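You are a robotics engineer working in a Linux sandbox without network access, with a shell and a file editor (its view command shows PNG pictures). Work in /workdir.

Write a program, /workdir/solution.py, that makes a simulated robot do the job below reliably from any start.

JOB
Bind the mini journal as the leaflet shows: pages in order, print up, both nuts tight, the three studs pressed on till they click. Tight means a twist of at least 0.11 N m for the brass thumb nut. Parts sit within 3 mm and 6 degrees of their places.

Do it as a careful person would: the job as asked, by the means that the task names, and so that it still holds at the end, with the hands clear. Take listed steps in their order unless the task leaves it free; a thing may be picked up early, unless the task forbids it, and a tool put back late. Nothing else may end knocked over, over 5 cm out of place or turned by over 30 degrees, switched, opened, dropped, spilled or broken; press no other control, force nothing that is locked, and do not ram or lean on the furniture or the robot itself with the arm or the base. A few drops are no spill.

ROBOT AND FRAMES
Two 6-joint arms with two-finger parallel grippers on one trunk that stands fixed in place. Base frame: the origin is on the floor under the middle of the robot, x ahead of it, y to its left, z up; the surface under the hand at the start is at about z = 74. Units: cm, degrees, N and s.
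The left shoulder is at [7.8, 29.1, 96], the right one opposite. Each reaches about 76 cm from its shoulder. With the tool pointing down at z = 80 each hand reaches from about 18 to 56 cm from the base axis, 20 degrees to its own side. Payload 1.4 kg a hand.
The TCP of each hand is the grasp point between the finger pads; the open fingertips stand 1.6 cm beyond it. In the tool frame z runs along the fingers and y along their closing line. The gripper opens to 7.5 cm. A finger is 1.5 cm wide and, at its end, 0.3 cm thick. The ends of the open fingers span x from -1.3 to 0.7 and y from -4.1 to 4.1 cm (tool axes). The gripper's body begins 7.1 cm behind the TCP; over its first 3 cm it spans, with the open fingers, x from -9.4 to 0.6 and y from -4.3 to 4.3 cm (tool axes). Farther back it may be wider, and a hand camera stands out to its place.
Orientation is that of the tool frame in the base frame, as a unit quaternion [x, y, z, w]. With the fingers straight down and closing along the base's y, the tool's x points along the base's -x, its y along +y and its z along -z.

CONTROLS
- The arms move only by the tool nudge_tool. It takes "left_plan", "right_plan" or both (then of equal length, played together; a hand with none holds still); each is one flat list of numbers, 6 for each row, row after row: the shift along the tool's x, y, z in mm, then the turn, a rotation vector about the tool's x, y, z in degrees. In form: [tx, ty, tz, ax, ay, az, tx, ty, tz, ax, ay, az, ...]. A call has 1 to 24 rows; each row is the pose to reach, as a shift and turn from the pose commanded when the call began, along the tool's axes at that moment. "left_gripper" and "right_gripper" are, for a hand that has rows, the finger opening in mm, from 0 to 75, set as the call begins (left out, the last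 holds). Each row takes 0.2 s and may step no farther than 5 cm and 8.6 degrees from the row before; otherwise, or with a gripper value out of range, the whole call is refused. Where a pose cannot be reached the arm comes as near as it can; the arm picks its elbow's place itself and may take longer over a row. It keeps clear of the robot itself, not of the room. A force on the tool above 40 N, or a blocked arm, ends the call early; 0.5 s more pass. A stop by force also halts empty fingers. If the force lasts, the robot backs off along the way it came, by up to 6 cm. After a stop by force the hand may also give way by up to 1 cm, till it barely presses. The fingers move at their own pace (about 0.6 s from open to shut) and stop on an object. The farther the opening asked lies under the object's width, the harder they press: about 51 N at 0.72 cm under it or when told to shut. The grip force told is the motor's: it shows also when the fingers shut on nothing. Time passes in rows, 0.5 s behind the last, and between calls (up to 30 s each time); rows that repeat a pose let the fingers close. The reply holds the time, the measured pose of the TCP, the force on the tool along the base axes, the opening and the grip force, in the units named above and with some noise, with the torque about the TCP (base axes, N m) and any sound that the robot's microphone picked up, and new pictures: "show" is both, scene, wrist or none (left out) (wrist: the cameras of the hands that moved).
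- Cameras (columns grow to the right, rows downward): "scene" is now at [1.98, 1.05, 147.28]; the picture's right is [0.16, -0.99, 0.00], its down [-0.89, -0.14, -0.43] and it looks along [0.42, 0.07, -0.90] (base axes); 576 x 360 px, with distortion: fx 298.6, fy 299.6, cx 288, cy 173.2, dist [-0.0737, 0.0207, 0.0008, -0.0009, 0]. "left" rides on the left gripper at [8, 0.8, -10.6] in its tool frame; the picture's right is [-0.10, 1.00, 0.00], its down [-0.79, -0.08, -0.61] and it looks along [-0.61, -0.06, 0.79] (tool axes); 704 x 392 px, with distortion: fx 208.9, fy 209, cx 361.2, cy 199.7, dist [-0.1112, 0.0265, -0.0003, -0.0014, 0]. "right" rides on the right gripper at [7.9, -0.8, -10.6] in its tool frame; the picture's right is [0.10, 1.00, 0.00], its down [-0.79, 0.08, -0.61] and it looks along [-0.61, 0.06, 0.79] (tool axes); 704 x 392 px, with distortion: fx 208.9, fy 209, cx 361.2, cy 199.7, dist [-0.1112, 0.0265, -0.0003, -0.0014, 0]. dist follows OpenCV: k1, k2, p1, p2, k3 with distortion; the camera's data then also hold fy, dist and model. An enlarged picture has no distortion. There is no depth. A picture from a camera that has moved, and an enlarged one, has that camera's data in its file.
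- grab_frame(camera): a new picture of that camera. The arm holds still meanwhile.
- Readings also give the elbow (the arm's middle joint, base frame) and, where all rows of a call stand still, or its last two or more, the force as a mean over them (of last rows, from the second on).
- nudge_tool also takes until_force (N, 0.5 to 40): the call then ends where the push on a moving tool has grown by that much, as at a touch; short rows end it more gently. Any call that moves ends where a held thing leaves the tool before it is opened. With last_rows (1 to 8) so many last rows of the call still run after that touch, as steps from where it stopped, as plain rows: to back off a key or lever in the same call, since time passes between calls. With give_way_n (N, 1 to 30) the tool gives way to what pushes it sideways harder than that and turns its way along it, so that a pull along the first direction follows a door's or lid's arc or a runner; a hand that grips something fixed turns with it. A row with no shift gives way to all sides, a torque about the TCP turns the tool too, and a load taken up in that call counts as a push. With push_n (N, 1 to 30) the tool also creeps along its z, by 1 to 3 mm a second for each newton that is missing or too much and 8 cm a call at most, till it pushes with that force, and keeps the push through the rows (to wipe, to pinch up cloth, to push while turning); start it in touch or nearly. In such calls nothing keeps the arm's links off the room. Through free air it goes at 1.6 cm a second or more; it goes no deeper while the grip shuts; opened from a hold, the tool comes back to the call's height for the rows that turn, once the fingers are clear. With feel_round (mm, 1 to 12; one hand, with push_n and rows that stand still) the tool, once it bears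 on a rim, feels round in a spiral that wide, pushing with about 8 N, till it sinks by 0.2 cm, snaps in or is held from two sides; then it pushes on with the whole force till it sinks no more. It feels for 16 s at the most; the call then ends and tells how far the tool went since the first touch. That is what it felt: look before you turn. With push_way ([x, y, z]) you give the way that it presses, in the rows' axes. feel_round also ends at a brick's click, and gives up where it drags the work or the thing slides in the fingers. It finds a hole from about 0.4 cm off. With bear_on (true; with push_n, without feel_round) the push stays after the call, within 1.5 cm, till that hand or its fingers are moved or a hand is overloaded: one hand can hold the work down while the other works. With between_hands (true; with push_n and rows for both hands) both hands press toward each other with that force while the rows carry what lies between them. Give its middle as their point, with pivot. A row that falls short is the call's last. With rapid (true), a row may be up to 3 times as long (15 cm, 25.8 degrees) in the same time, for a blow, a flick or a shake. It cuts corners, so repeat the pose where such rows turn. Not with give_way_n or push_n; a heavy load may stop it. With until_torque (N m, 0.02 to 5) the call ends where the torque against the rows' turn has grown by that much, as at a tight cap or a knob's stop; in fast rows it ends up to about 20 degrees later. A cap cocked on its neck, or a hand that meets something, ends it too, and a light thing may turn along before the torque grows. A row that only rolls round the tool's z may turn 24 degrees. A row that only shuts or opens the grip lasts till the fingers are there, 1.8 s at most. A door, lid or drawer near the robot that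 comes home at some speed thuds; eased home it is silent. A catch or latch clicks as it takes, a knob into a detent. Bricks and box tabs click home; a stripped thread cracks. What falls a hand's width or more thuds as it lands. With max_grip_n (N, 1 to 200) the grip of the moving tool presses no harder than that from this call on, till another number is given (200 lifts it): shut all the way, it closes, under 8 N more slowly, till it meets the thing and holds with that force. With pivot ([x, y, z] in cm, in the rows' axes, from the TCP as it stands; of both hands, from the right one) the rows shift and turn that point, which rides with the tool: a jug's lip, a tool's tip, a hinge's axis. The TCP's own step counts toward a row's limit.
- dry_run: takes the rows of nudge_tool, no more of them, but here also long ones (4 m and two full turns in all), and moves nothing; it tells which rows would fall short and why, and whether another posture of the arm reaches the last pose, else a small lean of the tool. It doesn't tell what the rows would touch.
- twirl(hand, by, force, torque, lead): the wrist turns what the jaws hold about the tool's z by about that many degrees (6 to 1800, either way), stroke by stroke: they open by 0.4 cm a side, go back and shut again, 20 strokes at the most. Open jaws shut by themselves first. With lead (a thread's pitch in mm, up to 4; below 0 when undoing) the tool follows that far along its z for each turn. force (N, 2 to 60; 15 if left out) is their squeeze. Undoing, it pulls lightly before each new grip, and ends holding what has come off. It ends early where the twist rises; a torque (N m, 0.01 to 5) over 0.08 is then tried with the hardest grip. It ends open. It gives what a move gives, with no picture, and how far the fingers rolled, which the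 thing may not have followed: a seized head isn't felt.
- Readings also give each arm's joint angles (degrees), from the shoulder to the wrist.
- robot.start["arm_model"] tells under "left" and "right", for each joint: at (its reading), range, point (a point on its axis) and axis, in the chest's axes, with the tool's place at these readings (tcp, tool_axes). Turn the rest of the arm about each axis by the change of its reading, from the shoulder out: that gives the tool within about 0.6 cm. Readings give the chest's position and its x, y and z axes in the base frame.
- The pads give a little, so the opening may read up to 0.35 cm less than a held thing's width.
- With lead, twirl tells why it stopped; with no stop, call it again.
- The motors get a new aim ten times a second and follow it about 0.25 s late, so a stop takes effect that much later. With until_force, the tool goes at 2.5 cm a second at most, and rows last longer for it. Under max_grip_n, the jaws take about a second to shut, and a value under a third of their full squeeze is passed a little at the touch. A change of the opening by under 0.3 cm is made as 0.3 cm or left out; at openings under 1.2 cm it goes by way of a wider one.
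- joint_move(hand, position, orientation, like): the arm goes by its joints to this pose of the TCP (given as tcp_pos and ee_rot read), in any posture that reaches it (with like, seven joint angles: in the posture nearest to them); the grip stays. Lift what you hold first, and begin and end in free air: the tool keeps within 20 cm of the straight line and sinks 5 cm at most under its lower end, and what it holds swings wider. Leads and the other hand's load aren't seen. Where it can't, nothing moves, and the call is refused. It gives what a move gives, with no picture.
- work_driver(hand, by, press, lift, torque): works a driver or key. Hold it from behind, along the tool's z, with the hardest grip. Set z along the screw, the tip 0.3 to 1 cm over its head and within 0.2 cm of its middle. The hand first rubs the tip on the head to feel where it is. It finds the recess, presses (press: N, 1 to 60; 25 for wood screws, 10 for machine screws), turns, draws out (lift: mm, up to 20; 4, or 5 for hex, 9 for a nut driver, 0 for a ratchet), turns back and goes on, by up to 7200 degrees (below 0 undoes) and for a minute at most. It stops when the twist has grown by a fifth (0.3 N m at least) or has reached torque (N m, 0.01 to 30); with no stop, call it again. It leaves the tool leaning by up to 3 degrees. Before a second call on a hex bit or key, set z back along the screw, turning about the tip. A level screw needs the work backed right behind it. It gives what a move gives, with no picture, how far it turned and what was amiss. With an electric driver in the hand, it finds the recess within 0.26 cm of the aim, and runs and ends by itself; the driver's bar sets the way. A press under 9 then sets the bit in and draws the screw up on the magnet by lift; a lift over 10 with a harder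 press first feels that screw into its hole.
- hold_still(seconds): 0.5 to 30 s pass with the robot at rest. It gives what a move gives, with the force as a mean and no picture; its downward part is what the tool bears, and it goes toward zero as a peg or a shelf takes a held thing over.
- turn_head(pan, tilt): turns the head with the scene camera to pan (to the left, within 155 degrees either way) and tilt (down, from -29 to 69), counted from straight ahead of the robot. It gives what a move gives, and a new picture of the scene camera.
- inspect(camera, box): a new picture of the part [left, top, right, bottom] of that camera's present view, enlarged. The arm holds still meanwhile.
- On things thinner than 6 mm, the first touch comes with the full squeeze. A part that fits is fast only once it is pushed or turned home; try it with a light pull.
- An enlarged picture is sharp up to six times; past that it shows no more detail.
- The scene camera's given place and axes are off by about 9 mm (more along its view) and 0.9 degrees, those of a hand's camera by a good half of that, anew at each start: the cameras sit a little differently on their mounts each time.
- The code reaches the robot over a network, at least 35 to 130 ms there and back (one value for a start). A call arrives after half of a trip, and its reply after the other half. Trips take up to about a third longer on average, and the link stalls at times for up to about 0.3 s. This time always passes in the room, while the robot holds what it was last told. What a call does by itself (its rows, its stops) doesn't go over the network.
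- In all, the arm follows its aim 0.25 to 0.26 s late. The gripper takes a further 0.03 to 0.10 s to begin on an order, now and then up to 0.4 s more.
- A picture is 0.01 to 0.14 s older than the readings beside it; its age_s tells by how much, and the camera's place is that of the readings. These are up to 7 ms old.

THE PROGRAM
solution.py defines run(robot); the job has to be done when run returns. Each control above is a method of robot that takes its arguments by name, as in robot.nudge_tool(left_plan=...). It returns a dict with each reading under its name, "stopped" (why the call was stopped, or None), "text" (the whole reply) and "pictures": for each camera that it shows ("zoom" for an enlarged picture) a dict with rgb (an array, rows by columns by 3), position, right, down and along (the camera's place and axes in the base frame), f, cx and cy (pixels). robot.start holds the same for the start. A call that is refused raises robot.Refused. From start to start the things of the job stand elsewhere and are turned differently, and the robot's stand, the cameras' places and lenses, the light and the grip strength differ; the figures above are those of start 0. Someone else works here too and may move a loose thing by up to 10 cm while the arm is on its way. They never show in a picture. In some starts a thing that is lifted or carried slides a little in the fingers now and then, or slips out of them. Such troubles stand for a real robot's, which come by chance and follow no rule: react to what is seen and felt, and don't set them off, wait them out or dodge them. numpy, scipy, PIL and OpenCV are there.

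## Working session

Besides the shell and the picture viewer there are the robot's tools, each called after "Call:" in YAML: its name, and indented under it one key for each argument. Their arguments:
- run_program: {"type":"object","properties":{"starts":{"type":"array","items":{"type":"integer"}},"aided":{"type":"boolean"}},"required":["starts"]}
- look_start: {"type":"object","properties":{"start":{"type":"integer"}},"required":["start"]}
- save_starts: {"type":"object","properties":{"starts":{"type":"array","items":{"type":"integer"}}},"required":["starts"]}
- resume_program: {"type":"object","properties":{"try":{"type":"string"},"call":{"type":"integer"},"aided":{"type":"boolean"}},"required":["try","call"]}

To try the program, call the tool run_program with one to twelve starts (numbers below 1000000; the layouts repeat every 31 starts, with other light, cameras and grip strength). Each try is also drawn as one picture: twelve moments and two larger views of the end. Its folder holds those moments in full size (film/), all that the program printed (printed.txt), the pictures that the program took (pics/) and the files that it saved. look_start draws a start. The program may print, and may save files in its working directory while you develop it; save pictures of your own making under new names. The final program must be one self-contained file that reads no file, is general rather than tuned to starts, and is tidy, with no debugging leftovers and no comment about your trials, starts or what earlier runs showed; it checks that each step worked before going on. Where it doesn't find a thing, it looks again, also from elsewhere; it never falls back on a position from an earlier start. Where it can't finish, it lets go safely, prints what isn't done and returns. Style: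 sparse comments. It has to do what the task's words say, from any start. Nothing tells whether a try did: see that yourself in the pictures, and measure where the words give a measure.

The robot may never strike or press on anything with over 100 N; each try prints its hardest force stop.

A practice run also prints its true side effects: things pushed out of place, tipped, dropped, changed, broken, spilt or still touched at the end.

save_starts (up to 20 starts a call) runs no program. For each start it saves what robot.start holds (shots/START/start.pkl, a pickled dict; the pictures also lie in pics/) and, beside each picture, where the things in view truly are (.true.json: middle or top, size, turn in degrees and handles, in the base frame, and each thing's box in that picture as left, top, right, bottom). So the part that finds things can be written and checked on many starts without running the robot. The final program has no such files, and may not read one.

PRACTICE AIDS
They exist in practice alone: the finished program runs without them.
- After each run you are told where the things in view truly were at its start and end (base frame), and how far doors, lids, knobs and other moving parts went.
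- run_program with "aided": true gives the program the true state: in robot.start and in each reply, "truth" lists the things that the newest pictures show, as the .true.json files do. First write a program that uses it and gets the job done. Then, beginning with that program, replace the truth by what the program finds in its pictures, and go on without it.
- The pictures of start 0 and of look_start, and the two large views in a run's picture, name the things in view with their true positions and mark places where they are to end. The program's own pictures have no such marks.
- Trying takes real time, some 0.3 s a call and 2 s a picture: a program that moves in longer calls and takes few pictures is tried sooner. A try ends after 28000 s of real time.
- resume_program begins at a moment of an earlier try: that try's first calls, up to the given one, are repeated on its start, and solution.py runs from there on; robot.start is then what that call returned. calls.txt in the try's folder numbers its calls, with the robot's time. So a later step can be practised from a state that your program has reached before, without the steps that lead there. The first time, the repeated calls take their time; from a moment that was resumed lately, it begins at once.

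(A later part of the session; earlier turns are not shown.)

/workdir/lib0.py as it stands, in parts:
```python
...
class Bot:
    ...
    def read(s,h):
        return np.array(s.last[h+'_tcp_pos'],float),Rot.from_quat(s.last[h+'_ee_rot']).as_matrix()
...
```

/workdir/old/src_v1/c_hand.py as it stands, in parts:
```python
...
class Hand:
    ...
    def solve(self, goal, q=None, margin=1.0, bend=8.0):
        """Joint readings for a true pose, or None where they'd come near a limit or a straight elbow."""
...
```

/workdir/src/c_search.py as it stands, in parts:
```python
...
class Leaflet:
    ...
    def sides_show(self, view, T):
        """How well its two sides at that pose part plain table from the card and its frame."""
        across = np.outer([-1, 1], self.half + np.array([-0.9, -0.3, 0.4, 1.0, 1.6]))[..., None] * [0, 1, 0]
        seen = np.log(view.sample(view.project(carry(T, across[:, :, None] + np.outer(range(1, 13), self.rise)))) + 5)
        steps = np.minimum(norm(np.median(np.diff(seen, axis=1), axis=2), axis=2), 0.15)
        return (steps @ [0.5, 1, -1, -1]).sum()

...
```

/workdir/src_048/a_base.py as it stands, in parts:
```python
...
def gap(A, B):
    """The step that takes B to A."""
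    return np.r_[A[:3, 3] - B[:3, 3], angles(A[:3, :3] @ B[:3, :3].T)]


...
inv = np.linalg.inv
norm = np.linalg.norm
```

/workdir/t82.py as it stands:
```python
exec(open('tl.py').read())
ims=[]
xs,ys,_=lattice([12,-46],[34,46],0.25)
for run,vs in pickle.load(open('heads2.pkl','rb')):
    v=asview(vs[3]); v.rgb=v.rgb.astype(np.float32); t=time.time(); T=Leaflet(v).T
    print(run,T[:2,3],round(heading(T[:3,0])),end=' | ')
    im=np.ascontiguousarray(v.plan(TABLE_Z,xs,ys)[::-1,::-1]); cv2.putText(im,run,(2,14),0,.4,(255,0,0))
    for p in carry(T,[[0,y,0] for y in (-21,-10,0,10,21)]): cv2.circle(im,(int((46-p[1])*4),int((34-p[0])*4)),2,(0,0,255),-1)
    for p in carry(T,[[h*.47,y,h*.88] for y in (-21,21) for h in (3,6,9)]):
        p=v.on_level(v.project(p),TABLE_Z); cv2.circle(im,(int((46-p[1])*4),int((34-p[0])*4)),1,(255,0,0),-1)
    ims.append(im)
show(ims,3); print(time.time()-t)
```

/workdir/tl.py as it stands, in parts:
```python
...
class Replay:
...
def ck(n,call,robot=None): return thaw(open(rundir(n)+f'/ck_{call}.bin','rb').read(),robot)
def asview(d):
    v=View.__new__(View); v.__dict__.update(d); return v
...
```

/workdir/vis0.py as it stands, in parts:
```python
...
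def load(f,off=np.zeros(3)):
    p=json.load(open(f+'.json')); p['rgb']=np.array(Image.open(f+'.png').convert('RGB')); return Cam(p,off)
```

View /workdir/pics/m.png

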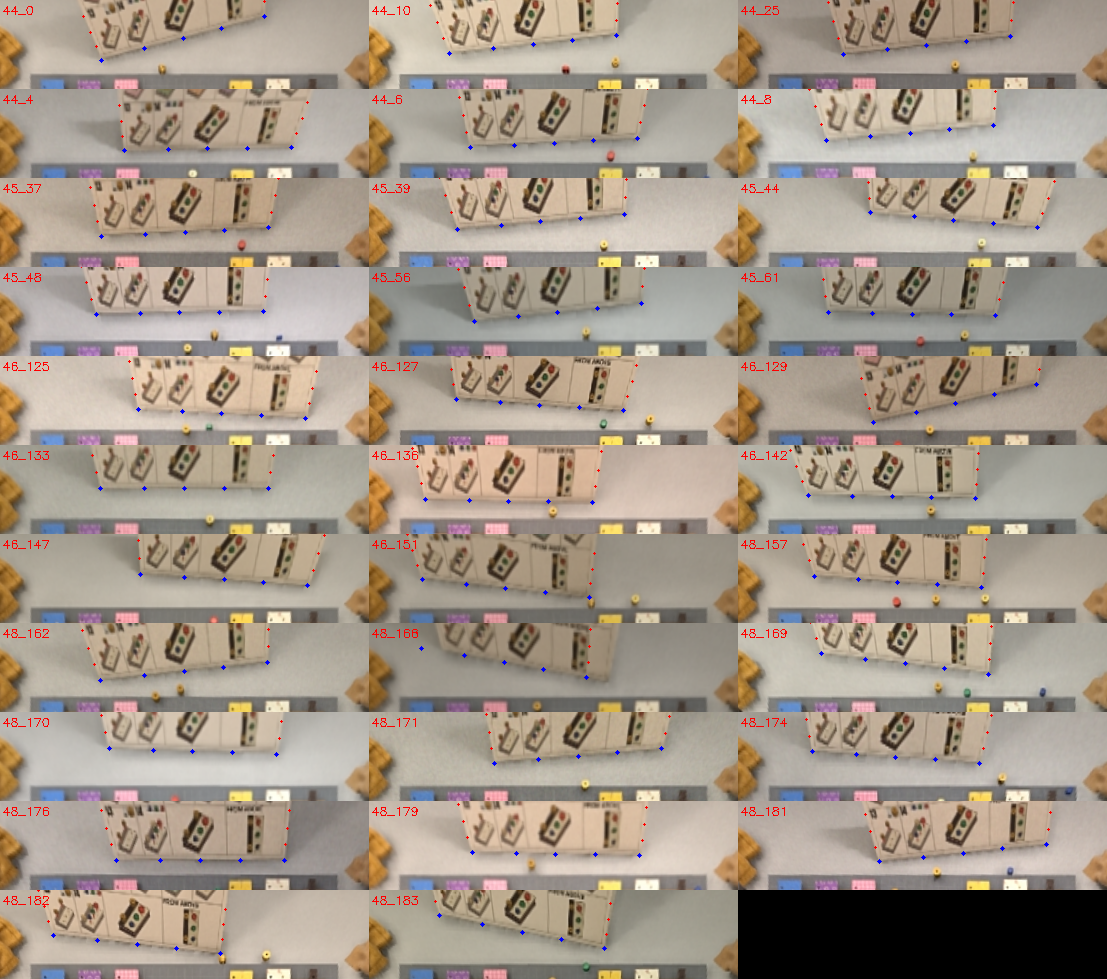

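```bash
cd /workdir && sed -i 's/np.array(\[-0.9, -0.3, 0.4, 1.0, 1.6\])/np.array([-1.0, -0.3, 0.7, 1.4, 2.1])/' src/c_search.py && python3 t82.py; cat t36.py; sed -n 1,40p src/i_sheets.py
```

```text
44_0 [24.37  0.23] 15 | 44_10 [22.92  5.  ] 6 | 44_25 [22.58 -1.25] 6 | 44_4 [19.02 -6.  ] 1 | 44_6 [20.5  -0.25] 3 | 44_8 [23.04  2.5 ] 5 | 45_37 [20.47 -0.25] 3 | 45_39 [23.04  2.75] 5 | 45_44 [23.43 -8.  ] -5 | 45_48 [22.51  1.  ] 1 | 45_56 [22.63 -1.24] 6 | 45_61 [22.25  2.5 ] -1 | 46_125 [19.55 -9.49] -3 | 46_127 [21.72  3.25] -4 | 46_129 [22.14 -8.26] 13 | 46_133 [23.25 -0.25] 0 | 46_136 [19.99 11.  ] -1 | 46_142 [21.01  7.5 ] -1 | 46_147 [22.53 -9.75] -4 | 46_151 [20.4  11.76] -6 | 48_157 [21.98  6.  ] -4 | 48_162 [21.92 -0.  ] 6 | 48_166 [24.03 12.18] -10 | 48_169 [23.78  4.25] -7 | 48_170 [24.14 -2.25] -2 | 48_171 [22.98 -6.25] 5 | 48_174 [22.7  6.5] -4 | 48_176 [19.25 -4.  ] 0 | 48_179 [20.72 -0.75] -1 | 48_181 [ 20.97 -10.  ] 6 | 48_182 [20.35 11.74] -6 | 48_183 [23.5   7.75] -11 | 0.689455509185791
exec(open('tl.py').read())
L=pickle.load(open('layouts.pkl','rb'))
def fake(k):
    R=Replay('35_30'); b=Bench(R); red=[x for x in L[k] if x['name']=='red page'][0]
    o=np.round((np.array(red['centre'][:2])-[-7.5,23]-[2.5,3.5])/5)*5+[2.5,3.5]
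    for h in b.hands: h.world=frame([-o[0],-o[1],0])
    for i,s in enumerate(b.sheets): s.T=frame([0,POST_Y-s.holes[0,1],b.level(i+1)])
    nn=iter(b.nuts)
    for x in L[k]:
        if 'nut' in x['name']: t=next(nn)
        elif 'stud' in x['name']: t=[s for s in b.studs if s.name.split()[0] in x['name']][0]
        else: continue
        p=np.array(x['centre'])-[*o,0]; t.T=frame(p,turn([0,x['tilt']*np.sign(p[0]),0]))
    return b,o
if __name__=='__main__':
  notes=[]
  def say(*a): notes.append(a)
  for k in map(int,sys.argv[1:]):
    b,o=fake(k); print('layout',k,o); t0=time.time()
    for i,t in enumerate(b.nuts+b.studs):
        seat=frame([(-3.6,3.6)[i],POST_Y,80.82] if i<2 else [3.6*(i-3),PEG_Y,80.41])
        if t.T is None: print('  missing',t.name); t.T=seat; continue
        seats=seat_ways(b,t,seat); line=f'  {t.name[:6]} {t.T[:2,3]} t{tilt(t.T):.0f}:'
        for step in range(5):
            try: (_,h,lean,yaw,bank,goal,w,ex),stop=part_route(b,t,seats)
            except Trouble as e: line+=' NOWAY'; break
            line+=f' {h.side[0]} l{lean} y{yaw-h.bearing(t.T[:3,3]):.0f} b{h.elbow(goal):.0f} c{notes[-1][9]:.1f} w{w:.1f}+{ex} low{lowest(goal)-t.T[2,3]:.2f}'
            if stop is None: line+=f' -> seat c{seats[h,lean][0]:.1f} y{seats[h,lean][1]:.0f} x{seats[h,lean][2]}'; break
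            T=stop@inv(goal)@t.T; e=tilt(T); line+=f' -> l{notes[-1][11]} {stop[:2,3].round()} t{e:.0f} |'
            r=0 if e<50 else 90 if e<130 else 180
            t.T=frame([*T[:2,3],MAT_Z+(t.radius if r==90 else t.height/2)],turn([0,0,heading(T[:3,2])])@turn([0,r,0]))
        t.T=seat
        if i<2: h,g=stroke_plan(b,seat); line+=f' strokes {h.side[0]} l{180-tilt(g[0]):.0f} {7.5*len(g)-7.5}'
        if 'NOWAY' in line or '|' in line or len(sys.argv)<4: print(line)
    if len(sys.argv)<4: print('  %.0fs'%(time.time()-t0))


LANE_X, LOW, HIGH = -13.5, 79.2, 83.1


def rail_stops(bench, sheet):
    """Free places on the rails, the nearest to the jig first."""
    spots = lattice(*np.outer([-1, 1], sheet.shell[-1, :2] + [0.6, 2.2]), 0.5)[2].reshape(-1, 2)
    spots, others = np.c_[spots, np.full(len(spots), 0.2)], bench.others(sheet)
    places = [frame([x, side * y, RAIL_Z + sheet.thickness]) for y in np.arange(10.5 + sheet.width / 2, 35 - sheet.width / 2, 1.5)
              for x in (-7.5, 7.5) for side in (-1, 1)]
    return [T for T in places if (ground(carry(T, sheet.shell * [0.5, 1, 1])) == RAIL_Z).all()
            and max(other.top_at(carry(T, spots)).max() for other in others) == 0]


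def lying_under(bench, sheet):
    """The loose sheets that it lies on."""
    points = carry(sheet.T, sheet.underside)
    return [other for other in bench.others(sheet) if isinstance(other, Sheet) and other not in bench.done
            and (np.abs(other.top_at(points) - points[:, 2]) < 0.12).mean() > 0.3]


def sheet_grip(bench, sheet, source, target):
    """The cost, hand and grip of the easiest way to carry a sheet. Leaning and a stretched arm cost precision."""
    best, others = (np.inf, None, None), bench.others(sheet)
    fingers = finger_points(*sheet.width + np.array([-0.2, 0.9, 1.9]))
    for lean, shift in itertools.product([*range(0, 50, 5), -10, -20], (0, -1.5, 1.5, -2.5, 2.5)):
        cost = abs(lean) / 10 + shift ** 2 / 3
        if cost >= best[0]:
            continue
        room = headroom(carry(source @ pinch(lean, 0, -sheet.thickness, shift), fingers), others)
        grip = pinch(lean, 0, -sheet.thickness - np.clip(room, 0, 0.3), shift)
        for hand in bench.hands if room > -0.13 else ():
            bend = hand.elbow(target @ grip)
            total = cost + easing(bend) + 2 * (room < 0.4) + 20 * max(-room - 0.04, 0)
            if bend > 25 and total < best[0] and headroom(carry(source @ grip, hand.body), others) > 0.3:
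                if all(hand.elbow(raised(T @ grip, up)) > 26 for T, up in ((source, 0), (source, 4), (target, 3))):
                    best = total, hand, grip
    return best
```

```bash
cd /workdir && for s in 162 174 176 183; do echo "#### $s"; grep -E "TROUBLE|DONE|spot|sweep|== |lies|still|sits|pin " runs/048_start$s/dbg.txt | awk '/DONE spine/{f=1} f' | cut -c1-170 | head -42; done
```

```text
#### 162
[345 506] DONE spine strip
[348 509]    lies [14.11  6.62 75.6 ] tilt 0.02 -159.29 [3.08, 1.67, 1.59] 0.82 True 31 [([64.2, 14.3, 74.7], -5.0, 0), ([61.6, 20.1, 75.6], -140.0, 0)]
[348 509] == near nut 1.35 left lean 25 yaw 350 cost 0.85 then None 0 None 1.78 1.6 bank 0
[352 522] TROUBLE the near nut isn't where it was expected
[360 532]    spot near nut 0.96 [10.22  3.18 75.6 ]
[363 542]    lies [ 9.79  3.04 75.6 ] tilt 0.01 -147.89 [2.91, 1.49, 1.34] 0.75 True 48 [([64.2, 14.3, 74.7], -5.0, 0), ([57.3, 16.5, 75.6], -127.0, 0)]
[363 542] == near nut -0.4 left lean 0 yaw 100 cost 1.6 then None 0 None 1.78 1.6 bank 0
[368 565]    still [0.01 0.   0.  ] 0.75 32
[376 573] TROUBLE let go
[385 584]    spot near nut 0.62 [ 9.03  1.98 75.6 ]
[388 594] TROUBLE the near nut isn't where it was expected
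[396 605]    spot near nut 0.3 [15.91  0.8  74.7 ]
[398 614]    sweep 13 -5 0.41 [ 20.2  -45.53  74.7 ]
[400 616]    sweep 13 5 0.24 [15.93  1.17 74.7 ]
[402 619]    sweep 0 0 0.68 [ 8.44  0.5  75.6 ]
[405 622] TROUBLE the near nut isn't where it was expected
[413 632]    spot near nut 0.32 [15.93  0.8  74.7 ]
[415 640]    sweep 13 -5 0.4 [ 20.2  -45.53  74.7 ]
[417 643]    sweep 13 5 0.25 [ 5.93  2.77 75.6 ]
[419 646]    sweep 0 0 0.2 [ 9.93 11.26 75.6 ]
[421 649]    sweep -12 0 0.2 [ 0.17  2.15 75.6 ]
[424 659]    sweep 5 -24 0.5 [16.29  0.43 74.7 ]
[427 668]    sweep 5 24 0.48 [16.34  1.24 74.7 ]
[430 673]    lies [15.95  1.08 76.1 ] tilt 0.04 165.47 [1.88, 1.49, 1.47] 0.53 False 24 [([64.2, 14.3, 74.7], -5.0, 0), ([52.2, 14.4, 80.7], -165.0, 15)]
[430 673] == near nut 2.11 left lean 35 yaw 340 cost 0.94 then 35 0 [-13.42  -2.92] 1.78 1.6 bank 0
[434 690]    lies [16.47  0.95 74.92] tilt 0.95 34.82 [0.89, 0.11, 0.1] 0.9 True 14 [([64.2, 14.3, 74.7], -5.0, 0), ([52.2, 14.4, 80.7], -165.0, 15)]
[434 690] == near nut 12.36 left lean 43 yaw 350 cost 9.81 then 40 0 [-13.58  -2.91] 1.78 1.0 bank 35
[438 702]    still [-0.04  0.06 -0.  ] 0.89 22
[450 715] TROUBLE the fingers missed the near nut
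[456 722]    lies [16.03  1.69 76.32] tilt 93.52 -103.01 [1.53, 1.42, 1.4] 0.4 False 17 [([64.8, 14.7, 74.7], 42.0, 0), ([52.2, 14.3, 80.7], -165.0, 14)]
[456 722] == near nut 9.9 left lean 30 yaw -13.01 cost 2.89 then 0 1 [-12.6  -3.5] 1.4 1.6 bank 0
[460 731]    lies [17.1   1.28 74.92] tilt 0.16 31.03 [0.77, 0.17, -0.18] 0.92 True 13 [([64.8, 14.7, 74.7], 42.0, 0), ([52.2, 14.3, 80.7], -165.0, 14)]
[460 731] == near nut 10.4 left lean 43 yaw 310 cost 7.95 then 40 0 [-13.48  -2.77] 1.78 1.6 bank -35
[464 744]    still [-0.05  0.15 -0.  ] 0.87 17
[469 749] TROUBLE the fingers missed the near nut
[475 756]    lies [17.83  0.84 74.7 ] tilt 0.0 96.07 [1.72, 1.57, 1.54] 0.92 False 11 [([65.3, 14.3, 74.7], -1.0, 0), ([52.2, 14.3, 80.7], -165.0, 14)]
[475 756] == near nut 10.25 left lean 30 yaw 10 cost 9.25 then 30 0 [-13.32  -2.99] 1.78 1.6 bank 0
[479 768]    lies [17.79  0.83 74.7 ] tilt 0.01 162.13 [1.51, 1.04, 0.24] 0.78 True 8 [([65.3, 14.3, 74.7], -1.0, 0), ([52.2, 14.3, 80.7], -165.0, 14)]
[505 800]    lies [-13.13  -3.23  75.6 ] tilt 0.01 113.41 [2.7, 1.59, 1.45] 0.73 True 67 [([34.4, 10.2, 75.6], -46.0, 0), ([52.1, 14.4, 80.7], -165.0, 15)]
[505 800] == near nut -1.43 left lean 0 yaw 320 cost 0.57 then None 0 None 1.78 1.6 bank 0
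[509 812]    still [0.   0.01 0.  ] 0.73 23
[523 824]    pin [-3.71  2.02 80.6 ] [-0.09  0.05] 0.63
#### 174
[443 706] DONE spine strip
[446 710]    lies [ 16.71 -19.5   74.7 ] tilt 0.03 -1.86 [3.1, 1.5, 1.25] 0.83 True 19 [([52.3, -10.8, 75.6], 28.0, 0), ([59.2, -26.0, 74.7], -25.0, 0)]
[446 710] == near nut 0.67 right lean 15 yaw 0 cost 1.17 then None 0 None 1.78 1.6 bank 0
[450 720]    still [0.01 0.01 0.  ] 0.9 11
[461 730]    pin [-3.63  1.86 80.6 ] [-0.01 -0.01] 0.7
[472 744] == strokes left 14.0 150.0
[477 751]    sits [ 0.    0.    0.48 -0.28  0.21 -0.  ] 0.75 136
[480 754]    sits [ 0.   -0.    0.48 -0.34  0.09 -0.  ] 0.72 125
[499 807]    sits [-0.03  0.06  0.43 -0.3   0.22  0.  ] 0.82 127
[520 863]    sits [-0.02  0.04  0.27 -0.25  0.09 -0.  ] 0.85 124
[538 917]    sits [-0.01  0.01  0.16 -0.16  0.21 -0.  ] 0.83 124
[557 960]    sits [ 0.08  0.06 -0.05  0.11 -0.18  0.  ] 0.88 97
[557 960] DONE near nut
[562 972]    lies [ 9.83 -4.25 75.6 ] tilt 0.01 -32.4 [2.62, 1.51, 1.23] 0.72 True 70 [([52.3, -10.8, 75.6], 28.0, 0), ([39.0, -4.6, 80.8], -52.0, 0)]
[562 972] == far nut -0.95 right lean 0 yaw 280 cost 1.05 then None 0 None 1.78 1.6 bank 0
[567 996]    still [-0.01 -0.01  0.  ] 0.68 55
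[579 1009] TROUBLE let go
[588 1021]    spot far nut 0.74 [ 9.03 -0.24 75.6 ]
[592 1031]    lies [ 8.6  -0.05 75.79] tilt 85.47 159.62 [1.72, 1.69, 1.35] 0.8 False 71 [([51.1, -6.6, 75.7], 68.0, 90), ([39.0, -4.6, 80.8], -52.0, 0)]
[592 1031] == far nut 5.66 left lean 30 yaw 339.62 cost 2.72 then -35 0 [-1.49 18.37] 1.78 1.0 bank 0
[598 1050] TROUBLE the far nut isn't where it was expected
[607 1063]    spot far nut 0.8 [ 8.89 -0.09 75.6 ]
[610 1073]    lies [ 8.65 -0.09 75.79] tilt 90.36 158.31 [2.25, 1.68, 1.51] 0.88 True 68 [([51.1, -6.6, 75.7], 68.0, 90), ([39.0, -4.6, 80.8], -52.0, 0)]
[610 1073] == far nut 7.98 left lean 35 yaw 338.31 cost 4.96 then -35 0 [-1.49 18.37] 1.78 1.6 bank 0
[616 1092]    lies [ 7.8   2.65 75.73] tilt 90.01 80.49 [1.2, 0.69, 0.58] 0.4 False 19 [([51.1, -6.6, 75.7], 68.0, 90), ([39.0, -4.6, 80.8], -52.0, 0)]
[616 1092] == far nut 8.33 right lean 10 yaw 350.49 cost 2.16 then 0 1 [ -2.  -31.5] 1.4 1.6 bank 0
[623 1111] TROUBLE the far nut isn't where it was expected
[632 1126]    spot far nut 0.74 [ 8.88 -0.24 75.6 ]
[635 1135]    lies [ 8.6  -0.07 75.79] tilt 85.44 159.66 [1.65, 1.6, 1.4] 0.73 False 68 [([51.1, -6.6, 75.7], 68.0, 90), ([39.0, -4.6, 80.8], -52.0, 0)]
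[635 1135] == far nut 8.7 left lean 30 yaw 339.66 cost 5.75 then -35 0 [-1.49 18.37] 1.78 1.0 bank 0
[641 1155] TROUBLE the far nut isn't where it was expected
[650 1168]    spot far nut 0.75 [ 9.03 -0.24 75.6 ]
[654 1178]    lies [ 8.62 -0.06 75.8 ] tilt 90.5 158.53 [2.36, 2.34, 1.28] 0.9 True 89 [([51.1, -6.6, 75.7], 68.0, 90), ([39.0, -4.6, 80.8], -52.0, 0)]
[654 1178] == far nut 9.24 right lean 25 yaw 338.53 cost 2.32 then 25 1 [ -2.19 -30.78] 1.78 1.6 bank 0
[658 1189]    lies [ 9.47 -0.04 75.87] tilt 87.34 79.14 [0.65, 0.64, 0.63] 0.4 False 32 [([51.1, -6.6, 75.7], 68.0, 90), ([39.0, -4.6, 80.8], -52.0, 0)]
[658 1189] == far nut 3.75 left lean -30 yaw 79.14 cost 1.82 then 51 0 [-12.78   8.36] 1.78 1.6 bank 0
[664 1208] TROUBLE the far nut isn't where it was expected
[673 1221]    spot far nut 0.8 [ 8.89 -0.24 75.6 ]
[676 1231]    lies [ 8.59 -0.06 75.79] tilt 85.33 159.84 [1.64, 1.56, 1.33] 0.73 False 65 [([51.1, -6.6, 75.7], 68.0, 90), ([39.0, -4.6, 80.8], -52.0, 0)]
[676 1231] == far nut 10.16 right lean 10 yaw 339.84 cost 3.68 then 15 1 [ -2.12 -31.06] 1.78 1.6 bank 0
[681 1244] TROUBLE the far nut isn't where it was expected
[689 1256]    spot far nut 0.8 [ 8.88 -0.24 75.6 ]
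#### 176
[448 680] DONE spine strip
[451 683]    lies [-1.28 -7.58 75.6 ] tilt 0.01 104.99 [2.63, 1.64, 1.42] 0.7 True 121 [([33.9, 4.8, 75.6], -71.0, 0), ([46.2, 5.9, 75.6], -120.0, 0)]
[451 683] == near nut -1.16 left lean 0 yaw 280 cost 0.84 then None 0 None 1.78 1.6 bank 0
[455 703]    still [0.   0.02 0.  ] 0.77 65
[464 713] TROUBLE let go
[473 723]    spot near nut 0.34 [ 7.23  3.48 75.6 ]
[475 732]    sweep 13 -5 0.17 [  9.95 -10.85  75.6 ]
[477 734]    sweep 13 5 0.24 [ 6.22  2.62 75.6 ]
[479 737]    sweep 0 0 0.34 [ 7.68 -3.23 75.6 ]
[481 740]    sweep -12 0 0.21 [ 2.12  2.89 75.6 ]
[484 750]    sweep 5 -24 0.32 [ 14.12 -42.7   74.7 ]
[487 759]    sweep 5 24 0.19 [ 9.94 11.35 75.6 ]
[490 765] TROUBLE the near nut isn't where it was expected
[498 776]    spot near nut 0.33 [ 15.9  -41.03  74.7 ]
[500 785]    sweep 13 -5 0.17 [  9.95 -10.7   75.6 ]
[502 787]    sweep 13 5 0.23 [ 6.22  2.62 75.6 ]
[504 790]    sweep 0 0 0.25 [-0.24  2.44 75.6 ]
[506 793]    sweep -12 0 0.18 [ -5.06 -25.5   75.6 ]
[509 803]    sweep 5 -24 0.31 [ 14.12 -42.84  74.7 ]
[512 813]    sweep 5 24 0.19 [ 9.94 11.35 75.6 ]
[516 824] TROUBLE the near nut isn't where it was expected
[524 834]    spot near nut 0.31 [ 7.23  3.48 75.6 ]
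[526 843]    sweep 13 -5 0.17 [  9.95 -10.7   75.6 ]
[528 846]    sweep 13 5 0.21 [ 6.22  2.77 75.6 ]
[530 848]    sweep 0 0 0.26 [-0.39  2.44 75.6 ]
[532 851]    sweep -12 0 0.18 [ -5.06 -11.15  75.6 ]
[535 861]    sweep 5 -24 0.27 [ 14.13 -42.85  74.7 ]
[538 871]    sweep 5 24 0.19 [ 9.94 11.35 75.6 ]
[541 877] TROUBLE the near nut isn't where it was expected
[549 889]    spot near nut 0.26 [ 1.38  3.18 75.6 ]
[551 898]    sweep 13 -5 0.17 [  9.95 -10.7   75.6 ]
[553 900]    sweep 13 5 0.21 [ 5.92  2.62 75.6 ]
[555 903]    sweep 0 0 0.24 [-0.24  2.44 75.6 ]
[557 906]    sweep -12 0 0.18 [-5.06 11.11 75.6 ]
[560 916]    sweep 5 -24 0.28 [ 14.13 -42.7   74.7 ]
[563 926]    sweep 5 24 0.19 [ 9.94 11.35 75.6 ]
[567 937] TROUBLE the near nut isn't where it was expected
[575 948]    spot near nut 0.28 [ 0.94  3.48 75.6 ]
[577 957]    sweep 13 -5 0.17 [  9.95 -10.7   75.6 ]
[579 959]    sweep 13 5 0.2 [ 6.52 -4.25 75.6 ]
[581 962]    sweep 0 0 0.25 [-0.24  2.44 75.6 ]
[583 965]    sweep -12 0 0.18 [ -5.06 -11.15  75.6 ]
#### 183
[359 578] DONE spine strip
[362 582]    lies [ 9.83  0.02 75.6 ] tilt 0.01 82.81 [2.81, 1.82, 1.24] 0.8 True 79 [([47.3, 8.5, 75.6], -176.0, 0), ([23.0, 6.8, 75.6], -81.0, 0)]
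[362 582] == near nut -1.2 left lean 0 yaw 280 cost 0.8 then None 0 None 1.78 1.6 bank 0
[366 602]    still [-0.01  0.02  0.  ] 0.85 41
[380 615]    pin [-3.63  1.94 80.6 ] [-0.01 -0.01] 0.68
[397 630] == strokes left 14.0 150.0
[401 636]    sits [-0.01  0.02  0.52 -0.04  0.14 -0.  ] 0.87 128
[404 638]    sits [-0.01  0.02  0.5  -0.2   0.18 -0.  ] 0.77 107
[423 692]    sits [ 0.01 -0.02  0.35 -0.36  0.16  0.  ] 0.88 107
[441 744]    sits [ 0.05 -0.08  0.22  0.08  0.17 -0.  ] 0.75 105
[459 797]    sits [ 0.02 -0.04  0.1  -0.12  0.09 -0.  ] 0.75 105
[478 840]    sits [ 0.11  0.01 -0.02  0.16  0.13 -0.  ] 0.77 84
[478 840] DONE near nut
[481 844]    lies [-14.49  -1.67  75.6 ] tilt 0.02 100.53 [2.75, 1.81, 1.23] 0.8 True 53 [([34.0, 10.4, 80.8], 158.0, 0), ([23.0, 6.8, 75.6], -81.0, 0)]
[481 844] == far nut -1.38 left lean 0 yaw 290 cost 0.62 then None 0 None 1.78 1.6 bank 0
[485 855]    still [-0.    0.02  0.  ] 0.73 33
[493 864] TROUBLE let go
[502 874]    spot far nut 0.32 [-0.85  2.74 75.6 ]
[504 883]    sweep 13 -5 0.15 [10.27 10.63 75.6 ]
[506 885]    sweep 13 5 0.32 [ 5.94 -3.51 75.6 ]
[508 888]    sweep 0 0 0.26 [-2.17  2.29 75.6 ]
[510 892]    sweep -12 0 0.22 [ 1.22  2.44 75.6 ]
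[513 902]    sweep 5 -24 0.31 [ 16.12 -40.79  74.7 ]
[516 910]    sweep 5 24 0.18 [ 9.95 34.66 75.6 ]
[519 916] TROUBLE the far nut isn't where it was expected
[527 927]    spot far nut 0.33 [ 6.94  2.88 75.6 ]
[529 936]    sweep 13 -5 0.17 [ 9.97 11.08 75.6 ]
[531 939]    sweep 13 5 0.18 [ 5.79 -3.66 75.6 ]
[533 942]    sweep 0 0 0.22 [-5.46 -3.24 75.6 ]
[535 945]    sweep -12 0 0.2 [ 1.37  2.44 75.6 ]
[538 956]    sweep 5 -24 0.31 [ 16.11 -40.78  74.7 ]
[541 964]    sweep 5 24 0.17 [ 9.95 34.66 75.6 ]
[544 969] TROUBLE the far nut isn't where it was expected
[552 980]    spot far nut 0.31 [ 16.1 -40.8  74.7]
[554 988]    sweep 13 -5 0.14 [10.41 10.93 75.6 ]
[556 991]    sweep 13 5 0.19 [ 5.79 -3.51 75.6 ]
[558 994]    sweep 0 0 0.28 [ 6.65 -3.23 75.6 ]
[560 998]    sweep -12 0 0.21 [ 1.22  2.44 75.6 ]
[564 1009]    sweep 5 -24 0.26 [ 15.96 -40.63  74.7 ]
[567 1017]    sweep 5 24 0.17 [ 9.95 34.81 75.6 ]
[571 1028] TROUBLE the far nut isn't where it was expected
[579 1038]    spot far nut 0.23 [ 6.79 -2.36 75.6 ]
```

```bash
cd /workdir && cat > t83.py <<'E'
exec(open('tl.py').read())
A=[];B=[]
for run in ('48_157','48_162','48_166','48_170','48_171','48_179','46_125','46_147'):
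    R=Replay(run); V=pickle.load(open(R.d+'/views.pkl','rb'))
    b=ck(run,max(int(f.split('_')[-1][:-4]) for f in glob.glob(R.d+'/ck_*.bin')),R)
    for h in b.hands:
        N,ev=np.eye(3)*0.1,np.zeros(3); last=None; moved_=False
        for c,(name,k,r) in enumerate(R.log):
            if h.side+'_tcp_pos' in r: pos=np.array(r[h.side+'_tcp_pos']); F=norm(r[h.side+'_contact_force']); moved_=True
            if c in V and k.get('camera')==h.side:
                v=asview(V[c]); told=v.told@inv(h.told_mount); lever=np.eye(3)-told[:3,:3]@h.home[:3,:3].T
                N=N+lever.T@lever; ev=ev+lever.T@(told[:3,3]-pos); fresh=told[:3,3]-lever@np.linalg.solve(N,ev)
                if v.support>25 and c>25:
                    true=(inv(h.world)@v.T@inv(h.mount))[:3,3]
                    now=(true,true-pos,true-fresh,told)
                    if last is not None and moved_ and norm(true-last[0])<1.0 and norm(gap(told,last[3])[3:])<3:
                        A.append(now[2]-last[1]); B.append(now[2]-last[2])
                    last=now; moved_=False
A,B=np.array(A),np.array(B); print(len(A))
for X in (A,B): print(np.percentile(norm(X,axis=1),[50,75,90,97,99]).round(3).tolist(), X.std(0).round(3).tolist())
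E
python3 t83.py
```

```text
447
[0.064, 0.093, 0.125, 0.166, 0.195] [0.044, 0.058, 0.037]
[0.057, 0.086, 0.115, 0.142, 0.156] [0.04, 0.052, 0.032]
```

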